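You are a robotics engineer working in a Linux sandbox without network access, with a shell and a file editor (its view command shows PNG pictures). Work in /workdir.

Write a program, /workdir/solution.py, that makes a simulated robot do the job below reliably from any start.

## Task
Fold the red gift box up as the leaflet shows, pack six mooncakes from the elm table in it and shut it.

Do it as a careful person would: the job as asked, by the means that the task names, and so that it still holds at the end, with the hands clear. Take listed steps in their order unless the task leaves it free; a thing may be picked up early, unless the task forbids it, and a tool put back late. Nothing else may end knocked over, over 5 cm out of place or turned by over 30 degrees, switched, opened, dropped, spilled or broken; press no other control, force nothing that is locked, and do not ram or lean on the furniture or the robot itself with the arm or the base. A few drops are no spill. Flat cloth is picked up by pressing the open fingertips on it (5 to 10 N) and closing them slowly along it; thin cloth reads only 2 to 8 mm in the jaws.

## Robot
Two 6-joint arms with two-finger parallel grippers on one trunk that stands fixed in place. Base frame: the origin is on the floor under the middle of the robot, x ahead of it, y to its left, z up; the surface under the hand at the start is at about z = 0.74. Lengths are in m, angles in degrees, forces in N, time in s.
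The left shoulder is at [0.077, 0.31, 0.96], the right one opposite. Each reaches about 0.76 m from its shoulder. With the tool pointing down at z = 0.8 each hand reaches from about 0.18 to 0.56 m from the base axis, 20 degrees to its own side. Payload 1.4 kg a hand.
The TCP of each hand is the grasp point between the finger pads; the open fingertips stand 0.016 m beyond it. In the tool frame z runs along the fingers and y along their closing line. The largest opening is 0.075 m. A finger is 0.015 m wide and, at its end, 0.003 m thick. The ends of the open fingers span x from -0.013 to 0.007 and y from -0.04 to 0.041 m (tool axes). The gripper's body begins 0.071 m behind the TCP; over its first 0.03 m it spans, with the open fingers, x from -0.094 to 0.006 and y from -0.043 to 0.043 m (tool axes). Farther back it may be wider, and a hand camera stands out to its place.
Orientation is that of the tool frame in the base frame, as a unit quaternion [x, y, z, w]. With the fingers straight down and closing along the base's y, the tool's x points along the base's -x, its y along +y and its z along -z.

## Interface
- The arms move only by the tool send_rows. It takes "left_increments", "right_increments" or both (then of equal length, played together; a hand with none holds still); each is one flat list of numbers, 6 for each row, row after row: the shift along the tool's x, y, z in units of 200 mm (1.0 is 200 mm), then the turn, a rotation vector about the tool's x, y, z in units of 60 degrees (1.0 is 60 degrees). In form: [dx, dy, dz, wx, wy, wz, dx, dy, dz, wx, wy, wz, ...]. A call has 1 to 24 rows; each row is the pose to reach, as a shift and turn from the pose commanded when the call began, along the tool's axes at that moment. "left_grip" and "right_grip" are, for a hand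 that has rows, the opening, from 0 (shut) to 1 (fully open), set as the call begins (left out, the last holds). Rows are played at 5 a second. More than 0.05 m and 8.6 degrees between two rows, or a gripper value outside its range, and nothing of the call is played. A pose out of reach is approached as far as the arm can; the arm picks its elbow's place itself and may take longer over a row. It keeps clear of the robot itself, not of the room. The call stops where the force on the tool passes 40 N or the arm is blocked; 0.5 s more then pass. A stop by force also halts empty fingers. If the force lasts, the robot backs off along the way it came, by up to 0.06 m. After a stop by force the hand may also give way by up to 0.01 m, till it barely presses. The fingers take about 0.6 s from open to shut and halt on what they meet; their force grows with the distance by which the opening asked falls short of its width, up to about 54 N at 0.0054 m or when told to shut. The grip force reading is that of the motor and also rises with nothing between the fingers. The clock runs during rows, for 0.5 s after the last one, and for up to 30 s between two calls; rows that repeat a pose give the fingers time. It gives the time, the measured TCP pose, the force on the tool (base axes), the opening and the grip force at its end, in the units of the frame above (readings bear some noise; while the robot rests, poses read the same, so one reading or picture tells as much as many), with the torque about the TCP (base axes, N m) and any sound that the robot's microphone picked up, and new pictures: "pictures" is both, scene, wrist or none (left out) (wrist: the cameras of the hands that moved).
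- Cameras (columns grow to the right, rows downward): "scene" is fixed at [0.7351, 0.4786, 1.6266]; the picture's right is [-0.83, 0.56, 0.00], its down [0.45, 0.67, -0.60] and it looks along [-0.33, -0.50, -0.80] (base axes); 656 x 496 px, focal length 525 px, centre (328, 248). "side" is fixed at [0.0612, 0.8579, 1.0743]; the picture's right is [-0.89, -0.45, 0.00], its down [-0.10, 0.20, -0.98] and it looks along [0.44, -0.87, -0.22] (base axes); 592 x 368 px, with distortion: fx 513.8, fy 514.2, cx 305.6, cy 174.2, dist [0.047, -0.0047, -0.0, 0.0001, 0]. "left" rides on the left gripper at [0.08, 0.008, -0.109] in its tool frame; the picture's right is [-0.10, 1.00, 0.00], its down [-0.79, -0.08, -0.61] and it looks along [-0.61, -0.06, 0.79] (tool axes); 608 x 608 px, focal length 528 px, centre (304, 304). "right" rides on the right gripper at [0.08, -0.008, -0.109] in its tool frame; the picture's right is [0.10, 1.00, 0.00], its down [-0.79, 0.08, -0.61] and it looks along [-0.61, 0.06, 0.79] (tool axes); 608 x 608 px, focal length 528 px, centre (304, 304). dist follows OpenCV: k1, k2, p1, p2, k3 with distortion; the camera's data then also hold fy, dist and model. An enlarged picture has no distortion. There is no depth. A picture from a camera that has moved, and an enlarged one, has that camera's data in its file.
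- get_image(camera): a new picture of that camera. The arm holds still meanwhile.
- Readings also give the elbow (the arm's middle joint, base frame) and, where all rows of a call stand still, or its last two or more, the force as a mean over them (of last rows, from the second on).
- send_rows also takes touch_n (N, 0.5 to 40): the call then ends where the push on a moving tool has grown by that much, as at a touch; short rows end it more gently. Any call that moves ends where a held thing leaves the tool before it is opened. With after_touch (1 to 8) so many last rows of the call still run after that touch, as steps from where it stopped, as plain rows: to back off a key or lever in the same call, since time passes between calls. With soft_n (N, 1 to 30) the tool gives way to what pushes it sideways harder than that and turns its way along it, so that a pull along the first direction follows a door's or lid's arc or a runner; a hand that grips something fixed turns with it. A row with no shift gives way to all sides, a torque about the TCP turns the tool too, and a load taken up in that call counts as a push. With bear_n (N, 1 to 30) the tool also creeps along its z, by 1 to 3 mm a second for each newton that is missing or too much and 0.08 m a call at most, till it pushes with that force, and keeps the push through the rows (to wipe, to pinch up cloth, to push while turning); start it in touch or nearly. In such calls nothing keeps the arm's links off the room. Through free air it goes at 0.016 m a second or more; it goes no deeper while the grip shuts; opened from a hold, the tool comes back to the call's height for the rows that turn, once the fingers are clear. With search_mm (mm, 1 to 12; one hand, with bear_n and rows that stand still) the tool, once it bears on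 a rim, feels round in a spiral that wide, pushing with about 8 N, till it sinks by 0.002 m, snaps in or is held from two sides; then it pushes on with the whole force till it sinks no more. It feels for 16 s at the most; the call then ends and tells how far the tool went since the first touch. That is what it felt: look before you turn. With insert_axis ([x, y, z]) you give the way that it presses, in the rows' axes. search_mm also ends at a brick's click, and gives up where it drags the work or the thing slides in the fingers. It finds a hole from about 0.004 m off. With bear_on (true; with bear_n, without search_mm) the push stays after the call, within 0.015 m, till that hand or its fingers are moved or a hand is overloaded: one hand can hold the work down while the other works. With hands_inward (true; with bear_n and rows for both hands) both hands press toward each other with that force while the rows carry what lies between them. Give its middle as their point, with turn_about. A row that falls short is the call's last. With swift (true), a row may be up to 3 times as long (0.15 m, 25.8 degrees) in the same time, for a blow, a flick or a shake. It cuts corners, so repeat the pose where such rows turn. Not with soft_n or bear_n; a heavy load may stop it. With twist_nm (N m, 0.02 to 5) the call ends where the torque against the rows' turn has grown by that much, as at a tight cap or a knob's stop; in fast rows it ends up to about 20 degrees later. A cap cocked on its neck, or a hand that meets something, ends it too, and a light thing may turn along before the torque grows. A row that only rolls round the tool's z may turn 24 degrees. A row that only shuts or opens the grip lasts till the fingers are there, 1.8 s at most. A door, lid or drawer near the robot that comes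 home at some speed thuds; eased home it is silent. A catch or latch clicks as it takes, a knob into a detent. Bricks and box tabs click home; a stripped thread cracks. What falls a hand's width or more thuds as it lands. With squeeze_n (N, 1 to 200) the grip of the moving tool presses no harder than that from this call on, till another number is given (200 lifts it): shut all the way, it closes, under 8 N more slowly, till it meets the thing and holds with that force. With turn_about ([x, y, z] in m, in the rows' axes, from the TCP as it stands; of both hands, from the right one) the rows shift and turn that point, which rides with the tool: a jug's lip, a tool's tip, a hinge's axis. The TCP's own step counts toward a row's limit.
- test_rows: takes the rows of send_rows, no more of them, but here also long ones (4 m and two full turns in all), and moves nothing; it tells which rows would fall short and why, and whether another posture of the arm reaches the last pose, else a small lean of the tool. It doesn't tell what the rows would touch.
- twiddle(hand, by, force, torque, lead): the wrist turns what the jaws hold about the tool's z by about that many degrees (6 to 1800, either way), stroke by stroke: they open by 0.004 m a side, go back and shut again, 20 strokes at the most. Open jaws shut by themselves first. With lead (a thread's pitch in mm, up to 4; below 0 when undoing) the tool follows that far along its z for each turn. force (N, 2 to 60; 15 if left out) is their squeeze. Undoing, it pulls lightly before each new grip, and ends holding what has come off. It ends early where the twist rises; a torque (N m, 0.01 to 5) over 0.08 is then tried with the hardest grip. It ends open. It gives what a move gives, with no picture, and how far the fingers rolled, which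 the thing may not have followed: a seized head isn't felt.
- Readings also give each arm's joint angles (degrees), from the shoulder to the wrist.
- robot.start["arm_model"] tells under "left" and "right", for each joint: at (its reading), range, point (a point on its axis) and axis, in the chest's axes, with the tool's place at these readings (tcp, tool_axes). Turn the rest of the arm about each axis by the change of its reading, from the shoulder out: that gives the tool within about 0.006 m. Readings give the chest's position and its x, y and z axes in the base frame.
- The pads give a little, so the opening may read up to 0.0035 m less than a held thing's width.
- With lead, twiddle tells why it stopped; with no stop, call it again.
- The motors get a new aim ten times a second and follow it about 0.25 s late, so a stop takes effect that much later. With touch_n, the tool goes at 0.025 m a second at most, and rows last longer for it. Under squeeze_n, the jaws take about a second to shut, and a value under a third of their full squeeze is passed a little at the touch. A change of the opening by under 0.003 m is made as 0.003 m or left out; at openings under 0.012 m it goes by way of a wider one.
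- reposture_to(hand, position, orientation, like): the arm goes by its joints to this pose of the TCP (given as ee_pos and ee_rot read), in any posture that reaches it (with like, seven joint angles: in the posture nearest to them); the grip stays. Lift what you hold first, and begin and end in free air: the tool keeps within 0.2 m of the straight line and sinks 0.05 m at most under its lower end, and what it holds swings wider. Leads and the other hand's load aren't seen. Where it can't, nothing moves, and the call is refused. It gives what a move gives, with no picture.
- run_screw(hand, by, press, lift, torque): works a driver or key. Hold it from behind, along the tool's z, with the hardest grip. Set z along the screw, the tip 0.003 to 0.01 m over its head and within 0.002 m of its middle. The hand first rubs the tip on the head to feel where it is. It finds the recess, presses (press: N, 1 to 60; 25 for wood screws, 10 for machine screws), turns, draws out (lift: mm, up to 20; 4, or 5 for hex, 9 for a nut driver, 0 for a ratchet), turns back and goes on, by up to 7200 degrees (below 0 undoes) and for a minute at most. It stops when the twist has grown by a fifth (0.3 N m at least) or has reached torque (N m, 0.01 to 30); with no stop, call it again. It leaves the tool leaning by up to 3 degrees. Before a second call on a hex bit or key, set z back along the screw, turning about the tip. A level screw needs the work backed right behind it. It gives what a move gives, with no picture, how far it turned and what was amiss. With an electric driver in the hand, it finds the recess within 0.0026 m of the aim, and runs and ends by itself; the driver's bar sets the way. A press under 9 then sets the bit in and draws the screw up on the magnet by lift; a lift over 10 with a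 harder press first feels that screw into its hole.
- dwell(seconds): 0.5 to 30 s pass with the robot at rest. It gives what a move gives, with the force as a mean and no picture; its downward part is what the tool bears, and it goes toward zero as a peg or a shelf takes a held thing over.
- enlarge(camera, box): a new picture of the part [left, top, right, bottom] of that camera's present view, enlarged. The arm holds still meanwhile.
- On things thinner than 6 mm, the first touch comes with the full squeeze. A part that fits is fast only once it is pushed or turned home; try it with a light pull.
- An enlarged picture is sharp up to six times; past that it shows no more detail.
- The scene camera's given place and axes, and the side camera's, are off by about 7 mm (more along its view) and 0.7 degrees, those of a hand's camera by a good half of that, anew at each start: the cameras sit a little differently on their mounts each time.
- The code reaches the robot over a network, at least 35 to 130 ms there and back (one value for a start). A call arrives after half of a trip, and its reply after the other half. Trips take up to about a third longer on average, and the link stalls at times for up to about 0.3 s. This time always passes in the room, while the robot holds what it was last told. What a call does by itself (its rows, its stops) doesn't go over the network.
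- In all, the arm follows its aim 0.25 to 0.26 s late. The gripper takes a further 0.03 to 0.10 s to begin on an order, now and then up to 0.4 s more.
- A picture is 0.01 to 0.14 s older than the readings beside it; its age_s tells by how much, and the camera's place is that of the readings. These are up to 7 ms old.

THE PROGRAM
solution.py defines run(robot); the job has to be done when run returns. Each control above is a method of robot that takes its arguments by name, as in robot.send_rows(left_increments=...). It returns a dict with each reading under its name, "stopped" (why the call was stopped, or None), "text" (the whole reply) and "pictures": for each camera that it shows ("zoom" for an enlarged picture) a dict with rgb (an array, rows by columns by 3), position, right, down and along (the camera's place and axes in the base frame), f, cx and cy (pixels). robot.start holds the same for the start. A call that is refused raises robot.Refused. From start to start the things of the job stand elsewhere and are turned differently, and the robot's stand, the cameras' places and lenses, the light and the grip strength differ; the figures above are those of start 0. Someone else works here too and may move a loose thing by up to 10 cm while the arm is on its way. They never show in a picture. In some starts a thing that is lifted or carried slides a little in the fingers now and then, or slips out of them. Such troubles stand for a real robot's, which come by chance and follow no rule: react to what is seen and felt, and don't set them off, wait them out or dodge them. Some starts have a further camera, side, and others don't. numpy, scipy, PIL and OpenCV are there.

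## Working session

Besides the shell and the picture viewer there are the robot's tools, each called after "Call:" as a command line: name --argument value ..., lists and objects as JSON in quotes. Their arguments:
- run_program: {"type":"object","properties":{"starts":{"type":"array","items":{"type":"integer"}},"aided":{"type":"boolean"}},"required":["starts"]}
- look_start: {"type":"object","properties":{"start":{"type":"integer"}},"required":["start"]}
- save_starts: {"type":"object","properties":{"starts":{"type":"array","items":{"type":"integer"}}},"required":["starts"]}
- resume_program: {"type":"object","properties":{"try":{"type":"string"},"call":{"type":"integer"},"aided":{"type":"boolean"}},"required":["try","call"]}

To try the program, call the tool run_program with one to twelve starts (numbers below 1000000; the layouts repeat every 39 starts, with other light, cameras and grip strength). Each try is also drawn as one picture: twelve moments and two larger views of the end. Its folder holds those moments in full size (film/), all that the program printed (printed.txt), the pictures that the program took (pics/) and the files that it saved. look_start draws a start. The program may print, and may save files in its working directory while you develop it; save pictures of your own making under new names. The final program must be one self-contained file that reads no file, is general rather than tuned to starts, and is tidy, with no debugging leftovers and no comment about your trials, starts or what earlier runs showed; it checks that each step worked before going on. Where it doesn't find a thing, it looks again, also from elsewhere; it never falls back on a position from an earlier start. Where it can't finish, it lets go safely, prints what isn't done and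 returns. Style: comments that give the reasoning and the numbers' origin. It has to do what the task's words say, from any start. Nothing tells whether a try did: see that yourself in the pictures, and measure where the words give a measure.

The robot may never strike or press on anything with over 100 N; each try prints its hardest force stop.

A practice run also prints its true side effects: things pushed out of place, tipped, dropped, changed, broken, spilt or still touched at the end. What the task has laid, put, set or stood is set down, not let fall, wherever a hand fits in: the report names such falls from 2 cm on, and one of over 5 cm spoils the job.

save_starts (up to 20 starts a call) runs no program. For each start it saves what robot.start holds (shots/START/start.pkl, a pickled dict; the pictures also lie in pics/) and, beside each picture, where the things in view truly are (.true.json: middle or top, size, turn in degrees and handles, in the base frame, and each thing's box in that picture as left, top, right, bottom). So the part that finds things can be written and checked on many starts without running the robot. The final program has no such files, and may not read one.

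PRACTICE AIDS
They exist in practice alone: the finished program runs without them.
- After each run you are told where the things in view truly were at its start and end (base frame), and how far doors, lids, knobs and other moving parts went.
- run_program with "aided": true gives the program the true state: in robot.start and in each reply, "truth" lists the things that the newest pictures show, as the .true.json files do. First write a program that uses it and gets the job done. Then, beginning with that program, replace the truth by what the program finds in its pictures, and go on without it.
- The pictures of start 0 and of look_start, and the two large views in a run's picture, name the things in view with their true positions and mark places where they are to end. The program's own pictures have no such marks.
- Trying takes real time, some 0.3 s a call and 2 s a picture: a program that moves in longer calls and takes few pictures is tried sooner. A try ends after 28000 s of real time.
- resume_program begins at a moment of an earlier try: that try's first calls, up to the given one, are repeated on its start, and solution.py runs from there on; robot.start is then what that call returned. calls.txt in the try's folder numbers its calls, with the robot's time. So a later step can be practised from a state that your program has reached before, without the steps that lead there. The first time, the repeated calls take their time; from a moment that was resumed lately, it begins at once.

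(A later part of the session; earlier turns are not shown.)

```bash
cd /workdir; cat dev/rig0.py dev/rig1.py dev/rig2.py
```

```text
import pickle,re
class H:
    pass
class Rig:
    def __init__(self,robot,saved=None):
        self.robot=robot; self.log=[]; self.n=0
        s=robot.start
        self.h={}
        if saved:
            saved=pickle.loads(saved); self.__dict__.update({k:v for k,v in saved.items() if k!='h'})
            b=Belief(); b.__dict__=self.b; self.b=b
            for k,d in list(self.cams.items()): v=View.__new__(View); v.__dict__=d; self.cams[k]=v
        else:
            self.model=s['arm_model']; self.chest=pose(np.array(s['chest axes']).T,s['chest position'])
        for side in SIDES:
            h=H(); h.side=side; h.chain=Chain(self.model[side],self.chest); self.h[side]=h
        self.take(s)
        for side in SIDES:
            self.h[side].cmd=saved['h'][side] if saved else self.h[side].read.copy()
        self.out=open('out.txt','w')
    def say(self,*a):
        print(self.n,*[np.round(x,4).tolist() if isinstance(x,(np.ndarray,float,np.floating)) else x for x in a],file=self.out,flush=True)
    def checkpoint(self,name):
        d={k:v for k,v in self.__dict__.items() if k not in('robot','log','h','out','last')}
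        d['h']={s:self.h[s].cmd for s in SIDES}
        d['b']=d['b'].__dict__; d['cams']={k:v.__dict__ for k,v in d['cams'].items()}; pickle.dump(d,open('cp_%s.pkl'%name,'wb')); self.say('checkpoint',name,'call',self.n)
    def take(self,r):
        self.last=r
        for side,h in self.h.items():
            if side+'_ee_pos' in r:
                h.read=pose(Rotation.from_quat(r[side+'_ee_rot']).as_matrix(),r[side+'_ee_pos'])
                h.q=np.array(r[side+'_joint angles'])[h.chain.used]
                h.force=np.array(r.get(side+'_mean force',r[side+'_ft_force'])); h.width=r[side+'_width']; h.torque=np.array(r[side+'_wrist_torque'])
    def call(self,name,**kw):
        r=getattr(self.robot,name)(**kw); self.n+=1
        self.take(r)
        if r.get('stopped'): self.say('STOPPED',r['stopped'])
        for k in r:
            if 'sound' in k or 'heard' in k: self.say(k,r[k])
        self.log.append(dict(B=getattr(self,'B',None),rest=dict(getattr(self,'rest',{})),now=dict(getattr(self,'now',{})),n=self.n,name=name,kw=kw,r={k:v for k,v in r.items() if k!='pictures'},cmd={s:h.cmd.copy() for s,h in self.h.items()},read={s:h.read.copy() for s,h in self.h.items()},q={s:h.q.copy() for s,h in self.h.items()}))
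        return r
    def dump(self):
        pickle.dump(self.log,open('log.pkl','wb'))
    def line(self,A,B,step=0.03,deg=7.0):
        d,a=gap(A,B); n=max(1,int(np.ceil(max(d/step,a/deg))))
        return [blend(A,B,(k+1)/n) for k in range(n)]
    def play(self,paths,grips=None,pictures='none',**kw):
        n=max(len(p) for p in paths.values())
        paths={s:list(p)+[p[-1]]*(n-len(p)) for s,p in paths.items()}
        for k in range(0,n,24):
            args=dict(kw); 
            for s,p in paths.items():
                h=self.h[s]; back=inverse(h.cmd); rows=[]
                for T in p[k:k+24]:
                    D=back@T; rows+=list(D[:3,3]/0.2)+list(rotvec(D[:3,:3])/np.radians(60))
                args[s+'_increments']=[float(v) for v in rows]
                h.cmd=p[k:k+24][-1].copy()
                if grips and s in grips and k==0: args[s+'_grip']=grips[s]
            if k+24>=n and pictures!='none': args['pictures']=pictures
            r=self.call('send_rows',**args)
            for key in [key for key in r if 'out of reach' in key]:
                m=re.search(r'take that pose.*short by ([0-9.]+) m and ([0-9.]+) deg',r[key])
                if m and float(m[1])<0.005 and float(m[2])<5: self.say('benign',r.pop(key))
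            if r['stopped'] or any('out of reach' in k for k in r):
                for s in paths: self.h[s].cmd=self.h[s].read.copy()
                break
        return r
    def go(self,side,*targets,step=0.03,deg=7.0,grip=None,hold=0,**kw):
        path=[];A=self.h[side].cmd
        for T in targets:
            m=self.h[side].chain.margin(T)
            if m<0: self.say('UNREACHABLE',side,T[:3,3],m)
            path+=self.line(A,T,step,deg);A=T
        return self.play({side:path+[A]*hold},None if grip is None else {side:grip},**kw)
    def radial(self,side,p,tilt=0,roll=0,lean=0):
        c=self.h[side].chain
        u=np.array(p,float)-c.point[0];u[2]=0;u=unit(u)
        R=turn(u,lean)@aim(u*np.sin(np.radians(tilt))-Z*np.cos(np.radians(tilt)),-u)@turn(Z,roll)
        return pose(R,p)
def truth_box(r):
    for t in r['truth']:
        if t['name']=='red gift box': return pose(turn(Z,t['yaw']),[t['centre'][0],t['centre'][1],0.74])
def angles(r):
    return {t['name'][13:]:t['now'] for t in r.get('truth',[]) if 'now' in t}

KJ=np.array([80,80,80,10,10,10.])
TIP=pose(None,[0,0,0.016])
def P(R,x,y,z): return pose(R,np.array([x,y,z])/1000)
def dirn(az,tilt):
    a,t=np.radians([az,tilt]); return np.array([np.cos(a)*np.sin(t),np.sin(a)*np.sin(t),-np.cos(t)])
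def hor(az): return dirn(az,90)
class Short(Exception): pass
class Rig2(Rig):
    def view(self,cam,r=None):
        r=r or self.last; v=View(r['pictures'][cam]); v.hand=None
        if cam in SIDES:
            h=self.h[cam]; v.hand=h; v.q=h.chain.joints(h.read); v.mount=inverse(h.read)@v.T; v.width=h.width
        return v
    def fresh(self,side):
        i=self.b.part[side,'play']; self.b.x[i]=0; self.b.forget(i,self.b.spread[i])
    def calibrate(self):
        b=self.b=Belief(); B=truth_box(self.robot.start)
        b['box']=[*B[:3,3],0,0,np.arctan2(B[1,0],B[0,0])]; b.forget(b.part['box'],[.001,.001,.0005,.001,.001,.005])
        self.B=B
        for side,sg in (('left',1),('right',-1)):
            self.go(side,self.radial(side,[0.25,0.4*sg,0.95]))
        for side,sg in (('left',1),('right',-1)):
            for (y,z,tilt,roll) in ((40-sg*110,200,15,0),(40-sg*60,170,25,50*sg),(40-sg*110,130,15,-40*sg)):
                p=apply(B,[0,y/1000,z/1000]); p[0]=min(p[0],0.42)
                self.go(side,self.radial(side,p,tilt,roll),grip=1,hold=1,pictures='wrist')
                self.fresh(side); v=self.view(side)
                self.say(side,b.see_fingertips(v),see_flat(b,v),np.degrees(b[side,'zero']).round(1),(b[side,'mount']*1000).round(1))
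            self.fresh(side)
            self.go(side,self.radial(side,[0.25,0.4*sg,0.95]))
        self.B=b.box()
    def corr(self,side,T,sign):
        h=self.h[side]; q=h.chain.joints(T)
        if q is None: raise RuntimeError('unreachable %s %s'%(side,T[:3,3]))
        return h.chain.forward(q+sign*self.b.joint_errors(h,q))
    def w(self,side,T,F=(0,0,0),off=(0,0,0)):
        c=self.h[side].chain; W=self.corr(side,self.B@T@inverse(TIP),-1); q=c.joints(W); p,a=c.lines(q)
        return c.forward(q+np.degrees(np.cross(a,apply(W,TIP[:3,3]+off)-p)@(self.B[:3,:3]@np.array(F,float))/KJ))
    def at(self,side): return inverse(self.B)@self.corr(side,self.h[side].read,1)@TIP
    def check(self,r):
        bad=[v for k,v in r.items() if 'out of reach' in k]
        if bad: self.say('SHORT',bad); self.call('get_image',camera='scene'); raise Short()
    def mv(self,side,*Ts,quiet=False,**kw):
        r=self.go(side,*[self.w(side,T) for T in Ts],**kw); self.check(r)
        if not quiet: self.rep(side,r,Ts[-1])
        return r
    def push(self,side,T,F,step=0.008,hold=1,off=(0,0,0),**kw):
        r=self.go(side,self.w(side,T,F,off),step=step,hold=hold,**kw); self.check(r); self.rep(side,r,T); return r
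    def rep(self,side,r,T):
        a=self.at(side); tb=truth_box(r) if 'truth' in r else None
        self.say(side[0],(T[:3,3]*1000).round().astype(int),'err',((a-T)[:3,3]*1000).round(1),'F',(self.B[:3,:3].T@self.h[side].force).round(1),'M',(self.B[:3,:3].T@self.h[side].torque).round(2),'rot',np.degrees(rotvec(a[:3,:3]@T[:3,:3].T)).round(1),'w',round(self.h[side].width*1000,1),r.get(side+'_grasp_force'),{k:round(v) for k,v in angles(r).items() if abs(v)>0.5} or '',*(['box',((inverse(self.B)@tb)[:2,3]*1000).round().astype(int),round(angle_about(self.B[:3,0],tb[:3,0],Z)),[t['tilt'] for t in r['truth'] if t['name']=='red gift box'][0]] if tb is not None else []))
    def zoom(self,p,half=0.12,cam='scene'):
        v=View(self.robot.start['pictures'][cam]) if cam in self.robot.start.get('pictures',{}) and not hasattr(self,'cams') else self.cams[cam]
        w=apply(self.B,np.array(p)/1000); c=v.project(w); s=half*v.f/np.linalg.norm(w-v.T[:3,3])
        return self.call('enlarge',camera=cam,box=[float(x) for x in (c[0]-s*1.3,c[1]-s,c[0]+s*1.3,c[1]+s)])
    def keepcams(self):
        self.cams={k:{a:b for a,b in v.items() if a!='rgb'} for k,v in self.robot.start['pictures'].items()}
        self.cams={k:View(v) for k,v in self.cams.items()}
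def start(robot):
    g=Rig2(robot,SAVED)
    if SAVED is None: g.keepcams(); g.calibrate(); g.checkpoint('cal')
    return g
def run(robot):
    g=start(robot)
    try: work(g)
    except Short: pass
    finally: g.dump()
def both(g,paths,tag='',**kw):
    """paths: side -> list of (T,F,off) in box frame"""
    P_={}
    for s,p in paths.items():
        A=g.h[s].cmd; out=[]
        for T,F,off in p:
            W=g.w(s,T,F,off); out+=g.line(A,W,kw.get('step',0.02),6); A=W
        P_[s]=out
    kw.pop('step',None)
    hold=kw.pop('hold',0); n=max(len(p) for p in P_.values())
    for s,p in P_.items():
        if len(p)<n:
            q=[g.h[s].cmd]+p; P_[s]=[blend(q[min(int(u),len(p)-1)],q[min(int(u),len(p)-1)+1],u-min(int(u),len(p)-1)) for u in np.linspace(0,len(p),n+1)[1:]]
        P_[s]=P_[s]+P_[s][-1:]*hold
    r=g.play(P_,**kw); g.check(r)
    o=[tag]
    for s,p in paths.items():
        a=g.at(s); T=p[-1][0]
        o+=[s[0],'err',((a-T)[:3,3]*1000).round().astype(int),'F',est_force(g,s).round().astype(int)]
    tb=truth_box(r) if 'truth' in r else None
    if tb is not None: o+=['box',((inverse(g.B)@tb)[:2,3]*1000).round().astype(int),round(angle_about(g.B[:3,0],tb[:3,0],Z))]+[(round(t['centre'][2]*1000-741),t['tilt']) for t in r['truth'] if t['name']=='red gift box']
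    g.say(*o,short(angles(r)))
    return r
def short(a): return ' '.join('%s=%d'%(''.join(w[0] for w in k.split()) if ' ' in k else k,round(v)) for k,v in sorted(a.items()) if abs(v)>0.5)
def est_force(g,s):
    h=g.h[s]; c=h.chain; q=c.joints(h.read); p,a=c.lines(q); J=np.cross(a,apply(h.read,TIP[:3,3])-p)
    w=1/np.array([.5,.5,.5,.1,.1,.1]); tau=KJ*np.radians(c.joints(h.cmd)-q)
    return g.B[:3,:3].T@np.linalg.lstsq(J*w[:,None],tau*w,rcond=None)[0]


class Short(Exception):
    pass


class Key:
    """A pose of the fingertips in the box frame, and what holds there."""

    def __init__(self, T, width=0.0, force=(0, 0, 0), at=(0, 0, 0), folds=None, touch=(), floor=np.eye(4)):
        self.T, self.width, self.folds, self.touch, self.floor = T, width, folds or {}, touch, floor
        self.force, self.at = np.array(force, float), np.array(at, float)

    def but(self, shift=(0, 0, 0), back=0.0, **changes):
        other = copy.copy(self)
        other.T = pose(None, shift) @ self.T @ pose(None, -back * Z)
        other.__dict__.update(changes)
        return other


def heading(azimuth, tilt=90):
    a, t = np.radians([azimuth, tilt])
    return np.array([np.cos(a) * np.sin(t), np.sin(a) * np.sin(t), -np.cos(t)])


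def on_panel(name, along, out, up=0.0):
    """A point of the flat blank by its place along a crease, out from it and over the card's middle."""
    _, point, axis, _ = PANELS[name]
    return point + along * axis + out * np.cross(Z, axis) + up * Z


def grasp(name, along, out, slant, flip):
    """The fingers on a flat panel's faces, pointing at its crease and slanted along it."""
    axis = PANELS[name][2]
    z = turn(Z, slant) @ np.cross(axis, Z)
    return pose(np.column_stack([np.cross(flip * Z, z), flip * Z, z]), on_panel(name, along, out))


class Cell(Rig):
    def view(self,cam,r=None):
        r=r or self.last; v=View(r['pictures'][cam]); v.hand=None
        if cam in SIDES:
            h=self.h[cam]; v.hand=h; v.q=h.chain.joints(h.read); v.mount=inverse(h.read)@v.T; v.width=h.width
        return v

    def take(self,r):
        Rig.take(self,r)
        if not hasattr(self,'now'): self.now={}
        self.now.update(true_folds(r))

    def truly(self, side, T, sign=1):
        """From the tool pose that is read to the true one, or back."""
        h = self.h[side]
        q = h.chain.joints(T)
        return None if q is None else h.chain.forward(q + sign * self.b.joint_errors(h, q))

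    def at(self, side):
        return inverse(self.B) @ self.truly(side, self.h[side].read) @ TIP

    def angles_for(self, side, key, exact=True):
        """True and commanded joint angles for a key: the soft joints give its force by their lag."""
        h = self.h[side]
        W = self.B @ key.T
        q = h.chain.joints(W @ inverse(TIP))
        if q is None:
            return None, None
        command = q - self.b.joint_errors(h, q) if exact else q
        if np.any(key.force):
            p, a = h.chain.lines(q)
            torques = np.cross(a, apply(W, key.at) - p) @ self.B[:3, :3] @ key.force
            command = command + np.degrees(torques / STIFFNESS)
        return q, command

    def balls(self, side, q, width):
        chain = self.h[side].chain
        return np.vstack([hand_balls(chain.forward(q) @ TIP, width), arm_balls(chain, q)])

    def body(self, side):
        h = self.h[side]
        return np.vstack([coarse(self.balls(side, h.chain.joints(T), h.width)) for T in (h.read, h.cmd)])

    def placed(self, folds):
        key = tuple(round({**self.rest, **folds}.get(name, 0)) for name in CREASES)
        if key not in self.cache:
            self.cache[key] = np.array(list(fold(dict(zip(CREASES, key))).values()))
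        return self.cache[key]

    def room(self, side, keys, enough=-9.0, explain=False):
        """The smallest margin along these keys, 1 where all is ample, and the balls that they sweep."""
        chain, worst, swept, why = self.h[side].chain, 9.0, [], None
        for key in keys:
            q, command = self.angles_for(side, key, False)
            if q is None:
                return (-9.0, 'reach') if explain else (-9.0, None)
            both = np.array([q, command])
            spare = np.minimum(both - chain.range[:, 0], chain.range[:, 1] - both).min(0)
            margins = {'joints': ((spare - [3, 3, 12, 3, 8, 3]) / [12, 12, 25, 12, 12, 12]).min()}
            margins['lag'] = (20.5 - abs(command - q).max()) / 4
            if min(margins.values()) > enough:
                balls = self.balls(side, q, key.width)
                aimed = self.balls(side, command, key.width) if np.any(key.force) else balls
                swept += [coarse(balls), coarse(aimed)]
                local = np.column_stack([apply(inverse(self.B), balls[:, :3]), balls[:, 3]])[:-8]
                # The fingers' ends are meant to touch; farther back an error of angle counts for more.
                back = np.linalg.norm(local[:, :3] - key.T[:3, 3], axis=1) - key.width / 2
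                need = np.interp(back, [0.01, 0.1], [0.002, 0.012])
                rest = np.ones(len(local), bool)
                rest[:12] = rest[36:48] = False
                margins['trunk'] = (from_trunk(aimed[:-8]) - 0.006) / 0.02
                margins['table'] = ((local[:, 2] - local[:, 3]) / need)[rest].min()
                if len(self.things):
                    margins['things'] = between(balls[:-6], self.things) / 0.02
                spaces = from_panels(key.floor @ self.placed(key.folds), local) / need
                for name, d in zip(NAMES, spaces):
                    margins[name] = d[2 * len(FINGER):].min() if name in key.touch else d[rest].min() if key.touch else d.min()
            if min(margins.values()) < worst:
                worst = min(margins.values()); why = min(margins, key=margins.get), keys.index(key)
            if worst < enough:
                break
        if explain: return round(worst,2), why
        return worst, np.vstack(swept) if swept else None

    def rank(self, make, grid, sides=SIDES, top=12, must=True):
        """The roomiest ways to do a step, of all that the grid of its parameters spans."""
        found, enough = [], -1.5
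        for side, *values in itertools.product(sides, *grid):
            keys = make(*values)
            worst, swept = self.room(side, keys, enough)
            if worst > enough:
                found.append((min(worst, 1) + 0.1 * min(worst, 2), side, values, keys, swept))
                if len(found) > top:
                    found = sorted(found, key=lambda f: -f[0])[:top]
                    enough = max(enough, min(found[-1][0] / 1.1, 0.99))
        if not found and must: self.say('NOTHING'); raise Short()
        return sorted(found, key=lambda f: -f[0])

    def check(self,r):
        bad=[v for k,v in r.items() if 'out of reach' in k]
        if bad: self.say('SHORT',bad); self.call('get_image',camera='scene'); raise Short()

    def joint_path(self, side, ends, step=0.03, turn_step=7.0, joint_step=20, start=None):
        """Rows through commanded joint angles."""
        h = self.h[side]
        path, q = [], h.chain.joints(h.cmd) if start is None else start
        for end in ends:
            probe = [h.chain.forward(q + (end - q) * u) for u in np.linspace(0, 1, 7)]
            d, a = np.max([gap(A, B) for A, B in zip(probe, probe[1:])], 0) * 6
            count = max(1, int(np.ceil(max(d / step, a / turn_step, abs(end - q).max() / joint_step))))
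            path += [h.chain.forward(q + (end - q) * (k + 1) / count) for k in range(count)]
            q = end
        return path

    def do(self, side, *keys, step=0.02, turn_step=6.0, joint_step=20, grip=None, hold=0, tag=None, **options):
        ends = [self.angles_for(side, key)[1] for key in keys]
        if any(e is None for e in ends): self.say('UNREACHABLE',tag); raise Short()
        for _ in range(4):
            path = self.joint_path(side, ends, step, turn_step, joint_step)
            r = self.play({side: path + path[-1:] * int(hold)}, None if grip is None else {side: min(grip / JAWS, 1)}, **options)
            if len(ends) > 1 or 'left the tool' not in (r['stopped'] or ''): break
        self.check(r)
        if tag is not None: self.report(side, keys[-1], tag)
        return r

    def report(self, side, key, tag):
        r=self.last; tb=truth_box(r) if 'truth' in r else None
        o=[tag,side[0],'err',((self.at(side)-key.T)[:3,3]*1000).round().astype(int),'F',est_force(self,side).round().astype(int),'w',round(self.h[side].width*1000),round(r.get(side+'_grasp_force',0))]
        if tb is not None: o+=['box',((inverse(self.B)@tb)[:2,3]*1000).round().astype(int),round(angle_about(self.B[:3,0],tb[:3,0],Z))]+[(round(t['centre'][2]*1000-741),t['tilt']) for t in r['truth'] if t['name']=='red gift box']
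        self.say(*o,short(angles(r)))

    def travel(self, side, key, grip=None, **options):
        """To a key through free air: straight by the joints where that is clear, else over the top."""
        h = self.h[side]
        here, other = self.at(side), self.body(SIDES[side == "left"])
        width = max(h.width, key.width)
        best = None
        for height, aside in itertools.product((0, 0.08, 0.13, 0.19, 0.25), (0, 0.12)):
            stops = [Key(T, width).but((0, 0, max(height - T[2, 3], 0))) for T in (here, key.T)]
            if aside:
                middle = (self.B @ stops[0].T)[:3, 3] / 2 + (self.B @ stops[1].T)[:3, 3] / 2
                stops.insert(1, Key(inverse(self.B) @ self.radial(side, [min(middle[0], 0.4), 0.3 * np.sign(h.chain.point[0, 1]), max(middle[2], 0.88)]), width))
            ends = [self.angles_for(side, k)[1] for k in stops + [key]]
            stops, ends = [k for k, e in zip(stops, ends) if e is not None], [e for e in ends if e is not None]
            path = self.joint_path(side, ends, 0.02, 12)
            probes = [Key(inverse(self.B) @ self.truly(side, T) @ TIP, width) for T in path[1:-2]] or [key]
            worst, swept = self.room(side, probes)
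            score = min(worst, between(swept, other) / 0.06, 0.8) - height - aside if swept is not None else -9
            if best is None or score > best[0]:
                best = score, stops, height, aside
            if score > 0.79 - height - aside:
                break
        if best[0] < 0: self.say('TIGHT TRAVEL',side,best[0],best[2:])
        return self.do(side, *best[1], key, step=0.04, turn_step=7.5, grip=key.width if grip is None else grip, **options)

    def park(self, side):
        sign = np.sign(self.h[side].chain.point[0, 1])
        self.travel(side, Key(inverse(self.B) @ self.radial(side, [0.3, 0.36 * sign, 0.93]), self.h[side].width))

    def sync(self, *cams):
        for cam in cams or ('scene',):
            r = self.call('get_image', camera=cam)
            if truth_box(r) is not None: self.B = truth_box(r)
        self.rest.update(self.now); self.say('sync',self.B[:2,3],round(np.degrees(np.arctan2(self.B[1,0],self.B[0,0]))),' '.join('%s=%d'%(ABBR[k],round(v)) for k,v in self.rest.items() if abs(v)>0.5))

    def zoom(self,p=(0,0,0),half=0.16,cam='scene'):
        v=self.cams[cam]; w=apply(self.B,np.array(p)/1000); c=v.project(w); s=half*v.f/np.linalg.norm(w-v.T[:3,3])
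        return self.call('enlarge',camera=cam,box=[float(x) for x in (max(c[0]-s*1.3,0),max(c[1]-s,0),min(c[0]+s*1.3,2*v.centre[0]),min(c[1]+s,2*v.centre[1]))])

    calibrate=Rig2.calibrate; fresh=Rig2.fresh; keepcams=Rig2.keepcams

TRUE={'front wall':'front','wall top':'rim','inner wall':'inner','back wall':'back','lid':'lid','lid flap':'flap'}
for n_,s_ in (('right',1),('left',-1)): TRUE.update({n_+' side':('side',s_),n_+' front ear':('front ear',s_),n_+' back ear':('back ear',s_),n_+' lid wing':('wing',s_)})
ABBR={v:(''.join(w[0] for w in k.split()) if ' ' in k else k) for k,v in TRUE.items()}
def true_folds(r): return {TRUE[k]:v for k,v in angles(r).items()}
def run(robot):
    g=Cell(robot,SAVED); g.cache={}
    if SAVED is None: g.keepcams(); g.calibrate()
    if not hasattr(g,'rest'): g.rest={}
    if not hasattr(g,'things'): g.things=np.zeros((0,4))
    if SAVED is None:
        g.things=np.array([[*t['centre'],0.027] for t in robot.start['truth'] if t['name']=='mooncake']); g.checkpoint('cal')
    import time; t0=time.time()
    try: work(g)
    except Short: pass
    finally: g.say('real',round(time.time()-t0),'cpu',round(time.process_time())); g.cache={}; g.checkpoint('end'); g.dump()
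```

```bash
cd /workdir; cat dev/sk2.py dev/e50.py dev/e49.py dev/x.sh dev/y.sh dev/last.sh dev/off.py
```

```text
def carry(g, side, key, goal, lift=0.003):
    """Slide the box to a pose by the panel that the hand holds."""
    motion = inverse(g.B) @ goal
    keys = [Key(pose(None, lift * Z) @ blend(np.eye(4), motion, u) @ key.T) for u in (0, 0.25, 0.5, 0.75, 1)]
    g.do(side, *keys, step=0.012, turn_step=4, hold=2)
    g.B = goal
    g.do(side, key.but(force=-2 * Z), tag='carried')


def lid_shape(share):
    soft = np.interp(share, [0, 0.6, 1], [0, 1, 0.45])
    return {"back": 50 * share - 12 * soft, "lid": 11 * soft, "flap": 1.5 * soft}, FLAT


def lid_up(g, hold):
    def make(lean, *how):
        b = Bite("flap", *how)
        k = b.lift(lid_shape, lean, 4, (1.5, 0.5))
        return [k[2], k[-2], k[4], b.held({"back": 60, "lid": 25}, 0.017, force=12 * Z), b.held({"back": 30, "lid": 26}, 0.017), b.held({"back": 30, "lid": 26}, 0.06, width=0.03)]
    found = g.rank(make, [[14, 22], [0, -0.04, 0.04], [-30, 30], [1, -1]], ["right"])
    g.say([(round(f[0], 2), f[1], f[2]) for f in found[:4]], g.room(found[0][1], found[0][3], explain=True))
    score, way, floor = pair(found, holds(g, "left", [(0, 0.02), (0, 0.035)], 26))
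    g.say(score, way[:3], floor[:3])
    _, side, how, keys, _ = way
    hold = rehold(g, "left", hold, floor[3])
    take_edge(g, side, Bite("flap", *how[1:]).lift(lid_shape, how[0], 4, (1.5, 0.5)))
    g.do(side, keys[3], tag='upright', pictures='wrist')
    wait(g, 5)
    g.do(side, keys[4], tag='eased')
    let_go(g, side, keys[4])
    return hold


def wing_keys(g, s, slant, flip, first, raised, out=0.018):
    name = ("wing", s)
    sign = PANELS[name][2][1]
    bite = Bite(name, sign * 0.036, -sign * slant, flip)
    lid = {"back": g.rest["back"], "lid": g.rest.get("lid", 0)}

    def at(angle, back=lid["back"], width=0.004):
        return bite.held({**lid, "back": back, name: angle}, out, width=width)

    flat = at(0).T
    start = at(first, width=0.03 + first * 0.0003)
    start = start.but(flat[:3, 3] - start.T[:3, 3], folds=lid)
    return [start.but(-0.045 * flat[:3, 2]), start, at(first), at(90, raised), at(OVER, raised), at(86),
            at(86, width=0.022), at(86, width=0.022).but(back=0.045)]


def wing(g, s):
    side = "right"
    found = g.rank(functools.partial(wing_keys, g, s), [[25, 45, 55, 65, 80], [1, -1], [0, 25, 50], [g.rest["back"] + d for d in (0, -10, 10)]], [side])
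    found = sorted(found, key=lambda f: -(min(f[0], 0.8, between(f[4], g.body("left")) / 0.16) - f[2][2] / 300))
    keys = found[0][3]
    g.say([(round(f[0], 2), f[2], round(between(f[4], g.body("left")), 3)) for f in found[:4]], g.room(side, keys, explain=True))
    g.travel(side, keys[0])
    g.do(side, keys[1], hold=1, tag='round', pictures='wrist')
    g.do(side, keys[2], grip=0, step=0.006, hold=2, tag='pinch', pictures='wrist')
    g.do(side, *keys[3:5], step=0.012, turn_step=7, tag='turned', pictures='wrist')
    wait(g, 10)
    g.do(side, keys[5], turn_step=8, tag='eased')
    g.do(side, keys[6], grip=keys[6].width, hold=2)
    g.do(side, keys[7], tag='off', pictures='wrist')
    g.rest["wing", s] = 85


def flap(g, over=118):
    side = "right"
    lid = {"back": g.rest["back"], "lid": g.rest["lid"]}
    def make(low, *how):
        b = Bite("flap", *how)
        def at(e, angle, **k): return b.held({"back": e / 2, "lid": e / 2, "flap": angle}, 0.017, **k)
        return [b.held(lid, 0.06, width=0.03), b.held(lid, 0.016, width=0.03), at((low + sum(lid.values())) / 2, 60), at(low, over, force=2 * Y - 2 * Z),
                at(45, 66), at(45, 66, width=0.025).but(back=0.045)]
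    found = g.rank(make, [[10, 20, 30], [0, -0.04, 0.04], SLANTS, [1, -1]], [side], top=30)
    found = sorted(found, key=lambda f: -min(f[0], 0.8, between(f[4], g.body("left")) / 0.1) - f[2][0] / 200)
    keys = found[0][3]
    g.say([(round(f[0], 2), f[2], round(between(f[4], g.body("left")), 3)) for f in found[:4]], g.room(side, keys, explain=True))
    g.travel(side, keys[0])
    g.do(side, keys[1], hold=1, tag='round')
    g.do(side, keys[1], grip=0, hold=2, tag='pinch')
    g.do(side, *keys[2:4], step=0.012, tag='turned', pictures='wrist')
    wait(g, 8)
    g.do(side, keys[4], tag='eased')
    let_go(g, side, keys[4], 0.025)


def beak(wall, outer, across, force, slant, flip, folds=None):
    """Distances out from the box's middle and up, in mm."""
    s = 1 if wall == "back" else -1
    R = Bite(wall, 0, slant, flip).held({wall: 90}, 0).T[:3, :3]
    outer, across = np.array([0, s * outer[0], outer[1]]) * MM, np.array([0, -s * across[0], across[1]]) * MM
    T = pose(turn(X, angle_about(-s * Y, across, X)) @ R, outer + across / 2 + 0.004 * abs(np.sin(np.radians(slant))) * Z)
    return Key(T, np.linalg.norm(across), (0, -s * force[0], force[1]), folds=folds, touch=("inner", "rim", "front", "back", "lid", "flap"))


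def outside(name, out, folds, off=0.0):
    """Out and up, in mm, of a point on a panel's outer face."""
    return apply(fold(folds)[name], on_panel(name, 0, out * MM, -CARD / 2 - off * MM))[1:] / MM


def sweep_keys(g, slant, flip):
    def key(point, tilt, force, back, lid):
        across = 2 * np.array([np.cos(np.radians(tilt)), np.sin(np.radians(tilt))])
        return beak("back", point, across, force, slant, flip, {"back": back, "lid": lid})
    def on(back, lid, d, tilt, force=(0, 0), off=1):
        return key(outside("lid", d, {"back": back, "lid": lid}, off), tilt, force, back, lid)
    b, l = g.rest["back"], g.rest["lid"]
    return [on(b, l, 175, 55, off=25), on(b, l, 112, 55, off=22), on(max(b, 30), max(l, 40), 108, 55), on(max(b, 45), 55, 85, 52, (1, 0)),
            on(58, 52, 40, 50, (3, 0)), key((87, 31), 48, (6, 0), 72, 35), key((76, 28), 45, (7, 0), 90, 30)]


def stand_lid(g, hold):
    found = g.rank(functools.partial(sweep_keys, g), [SLANTS, [1, -1]], ["right"])
    found = sorted(found, key=lambda f: -min(f[0], 0.8, between(f[4], g.body("left")) / 0.1))
    keys = found[0][3]
    g.say([(round(f[0], 2), f[2], round(between(f[4], g.body("left")), 3)) for f in found[:4]], g.room("right", keys, explain=True))
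    g.travel("right", keys[0], grip=0)
    g.do("right", keys[1], tag='under')
    for key in keys[2:]:
        both(g, {"right": [key], "left": [hold.but(force=hold.force - 0.7 * key.force)]}, 0.012, tag='push')
    g.call('get_image', camera='scene')
    wait(g, 9)
    both(g, {"right": [key.but(0.03 * Y, force=0 * Z), key.but(0.03 * Y, back=0.08, force=0 * Z)], "left": [hold, hold]}, tag='off')


def pack(g, cakes):
    spots = [np.array([x, y, 0]) * MM for x in (-55, 0, 55) for y in (31, -23)]
    placed = []
    while cakes:
        spot = spots.pop(0)
        best = None
        for n, cake in enumerate(cakes):
            at = apply(inverse(g.B), [cake[0], cake[1], 0.74])
            side = "left" if cake[1] > 0 else "right"
            def hand(point, tilt, R): return Key(pose(R, point + Z * (0.014 - 0.006 * np.cos(np.radians(tilt))) + R[:, 2] * 0.006), 0.066, touch=("floor",))
            for tilt in (0, 15, 30, 40, 48):
                g.things = np.array([[*c, 0.026] for k, c in enumerate(cakes) if k != n] + placed).reshape(-1, 4)
                def pick(swing, roll):
                    k = hand(at, tilt, leaning(g, side, at, tilt, swing, roll if tilt == 0 else 0))
                    return [k, k.but(0.05 * Z)]
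                def put(azimuth):
                    k = hand(spot + CARD * Z, tilt, aim(heading(azimuth, tilt), -heading(azimuth))).but(width=0.054)
                    return [k, k.but(0.06 * Z)]
                a = g.rank(pick, [[0, -25, 25], [0, -50, 50] if tilt == 0 else [0]], [side], top=1, must=False)
                g.things = np.zeros((0, 4))
                b = g.rank(put, [[45, 135, -45, -135]], [side], top=1, must=False)
                if a and b:
                    score = min(a[0][0], b[0][0], 0.6) - tilt / 300 * (1 if spot[0] > -0.01 else -0.3)
                    if best is None or score > best[0]: best = score, n, side, tilt, a[0], b[0]
        score, n, side, tilt, a, b = best
        g.say('cake', cakes[n], spot, score, side, tilt, a[:3], b[:3])
        cakes.pop(n); g.things = np.array([[*c, 0.026] for c in cakes] + placed).reshape(-1, 4)
        g.travel(side, a[3][1], squeeze_n=200)
        g.do(side, a[3][0], hold=1, tag='round')
        g.do(side, a[3][0], grip=0, squeeze_n=4, hold=6, tag='held', pictures='wrist')
        g.do(side, a[3][1])
        g.travel(side, b[3][1], grip=0, pictures='wrist')
        g.do(side, b[3][0].but(0.003 * Z), step=0.01, hold=1, tag='down')
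        g.do(side, b[3][0].but(0.003 * Z), grip=0.056, hold=2, tag='open')
        g.do(side, b[3][1], pictures='wrist')
        g.say([(apply(inverse(g.B), t['centre']) * 1000).round().tolist() for t in g.last['truth'] if t['name'] == 'mooncake'])
        placed.append([*apply(g.B, spot + 0.015 * Z), 0.024])
        g.park(side)
    g.things = np.zeros((0, 4))
    for side in SIDES: g.play({side: [g.h[side].cmd]}, squeeze_n=200)


def shut_lid(g):
    def folds(theta, flap=70): return {"back": 90, "lid": 90 - theta, "flap": flap}

    def pusher(*how):
        def tip(theta, d, tilt, force, off=0):
            across = 2 * np.array([np.cos(np.radians(tilt)), np.sin(np.radians(tilt))])
            return beak("back", outside("lid", d, folds(theta), off), across, force, *how, folds(theta))
        def wall(out, up, force): return beak("back", (out, up), (1.4, 1.4), force, *how, folds(25))
        return sweep_keys(g, *how) + [tip(100, 60, 50, (0, 0), 25), tip(90, 110, 50, (0, 0), 8), tip(62, 80, 45, (4, -3)), tip(44, 78, 42, (2.5, -2.5)), tip(33, 74, 40, (1.5, -2.5)),
             tip(26, 40, 42, (0, 0), 25), wall(96, 60, (0, 0)), wall(90, 26, (0, 0)), wall(76, 26, (1, 0)), wall(76, 26, (7, 0)), wall(76, 26, (3, 0)), wall(100, 30, (0, 0)), wall(120, 90, (0, 0))]

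    def tucker(*how):
        def key(theta, flap, force, wider=(0, 0)):
            L, U = outside("flap", 21, folds(theta, flap)) + wider, outside("lid", 116, folds(theta))
            return beak("front", (-L[0], L[1]), U - L, force, *how, folds(theta, flap))
        seat = beak("front", (77, 28), (15, 12), (0, -10), *how)
        return [seat.but((0, -0.012, 0.04), force=0 * Z), seat, key(26, 72, (0, 0), (-20, -4)).but(0.045 * Z), key(26, 72, (0, -2), (-20, -4)), key(26, 72, (0, -2)),
                key(24, 108, (7, -2)), key(15, 108, (7, -3)), key(10, 108, (7, -5)),
                key(9, 90, (0, -3), (-16, 3)), key(0, 90, (0, -14), (-16, 6))]

    a, b = g.rank(tucker, [[0, 20], [1, -1]], ["left"])[0], g.rank(pusher, [[0, 20], [1, -1]], ["right"])[0]
    L, R = a[3], b[3]
    g.say(a[:3], b[:3], g.room('left', L, explain=True), g.room('right', R, explain=True),
          [round(between(g.room('left', [l])[1], g.room('right', [r])[1]), 3) for l, r in ((L[1], R[11]), (L[2], R[11]), (L[3], R[11]), (L[5], R[16]))])
    g.travel("left", L[0])
    g.do("left", L[1].but(-0.004 * Y, force=0 * Z), L[1], step=0.01, tag='seat')
    g.travel("right", R[0], grip=0)
    g.do("right", R[1], tag='under')
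    for i, key in enumerate(R[2:12], 2):
        both(g, {"right": [key], "left": [L[1].but(force=L[1].force - key.force * Y)]}, 0.012, tag='push %d' % i)
        if i in (6, 11): wait(g, 4)
    g.do("left", L[1].but(force=0 * Z), L[0].but(-0.015 * Y), L[2].but(-0.04 * Y), L[2], grip=L[2].width, tag='ready', pictures='both')
    g.do("left", L[3], step=0.01, tag='vee', pictures='both')
    g.do("right", *R[12:16], tag='brace', pictures='both')
    g.do("left", L[4], grip=L[4].width, hold=1, tag='fit', pictures='both')
    for l, r in zip(L[5:9], [R[16], R[16], R[16], R[15]]):
        both(g, {"right": [r], "left": [l]}, 0.008, 1, grips={"left": l.width}, tag='tuck')
        g.call('get_image', camera='left')
    g.do("right", *R[18:20], tag='off')
    g.do("left", L[9], grip=L[9].width, step=0.008, tag='home', pictures='both')
    g.park("right")
    wait(g, 8)
    g.do("left", L[9].but(force=0 * Z), L[9].but(0.07 * Z, force=0 * Z), step=0.01, tag='off', pictures='both')
    g.park("left")
def work(g):
    g.sync()
    shut_lid(g)
    g.sync()
    wait(g,10)
    g.sync()
    g.zoom((0,0,30),.13)
def work(g):
    g.sync()
    cakes=[t['centre'] for t in g.last['truth'] if t['name']=='mooncake']
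    def clamp(*how):
        k=beak("front",(83,26),(24,0),(0,0),*how); return [k,k.but(.04*Z)]
    hold=g.rank(clamp,[[0,20,35],[1,-1]],['left'])[0][3]
    g.travel('left',hold[1]); g.do('left',hold[0],hold=1); g.do('left',hold[0],grip=0,hold=3,tag='clamp')
    flap(g)
    let_go(g,'left',hold[0],.024)
    g.park('left'); g.park('right')
    g.sync()
    pack(g,cakes)
    g.sync()
    g.zoom((0,30,30),.15)
    shut_lid(g)
    g.sync()
    wait(g,10)
    g.sync()
    g.zoom((0,0,30),.13)
#!/bin/bash
# x.sh experiment.py [checkpoint.pkl] -> solution.py
cd /workdir
if [ -n "$2" ]; then python3 -c "print('SAVED=',open('$2','rb').read())" > /tmp/saved.py; else echo "SAVED=None" > /tmp/saved.py; fi
dev/mk.sh dev/core.py dev/model.py dev/shape.py dev/vis.py dev/est.py dev/flat.py /tmp/saved.py dev/rig0.py dev/rig1.py dev/rig2.py $1
#!/bin/bash
# y.sh experiment.py runNumber call
cd /workdir
python3 - "$2" "$3" <<'P'
import sys,glob,pickle,re
d=glob.glob('runs/%03d_*'%int(sys.argv[1]))[0]; n=int(sys.argv[2])
cps=glob.glob(d+'/cp_*.pkl')
if cps: cp=pickle.load(open(cps[0],'rb'))
else: cp=pickle.loads(eval(re.search(r'^SAVED= ?(.*)$',open(d+'/solution.py').read(),re.M).group(1)))
e=[e for e in pickle.load(open(d+'/log.pkl','rb')) if e['n']==n][0]
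cp['h']=e['cmd']; cp['n']=n
cp.update({k:e[k] for k in('B','rest','now') if k in e})
pickle.dump(cp,open('/tmp/cp.pkl','wb')); print(d)
P
dev/x.sh "$1" /tmp/cp.pkl
#!/bin/bash
# show out.txt of the newest run and a montage of its pictures matching pattern $1
cd /workdir; d=$(ls -d runs/* | sort -V | tail -1); echo $d; cat $d/out.txt | sed 's/np.float64//g' | cut -c1-220; tail -5 $d/printed.txt
rm -f view/a.png; f=$(ls $d/pics/*.png | grep -v /000_ | grep -E "${1:-.}")
[ -n "$f" ] && python3 dev/mont.py view/a.png ${2:-4} ${3:-480} $f
# offline Cell for reach studies
import pickle,sys,time
SAVED=None
for f in 'core model shape vis est flat rig0 rig1 rig2 sk'.split(): exec(open('/workdir/dev/%s.py'%f).read())
class R_: pass
def offline(n=32):
    r=R_(); r.start=pickle.load(open('/workdir/shots/%d/start.pkl'%n,'rb'))
    import os; os.chdir('/tmp'); g=Cell(r); os.chdir('/workdir'); g.cache={}; g.rest={}; g.things=np.zeros((0,4)); g.b=Belief(); g.out=sys.stdout
    return g
def place(g,x,y,yaw): g.B=pose(turn(Z,yaw),[x,y,.74])
```

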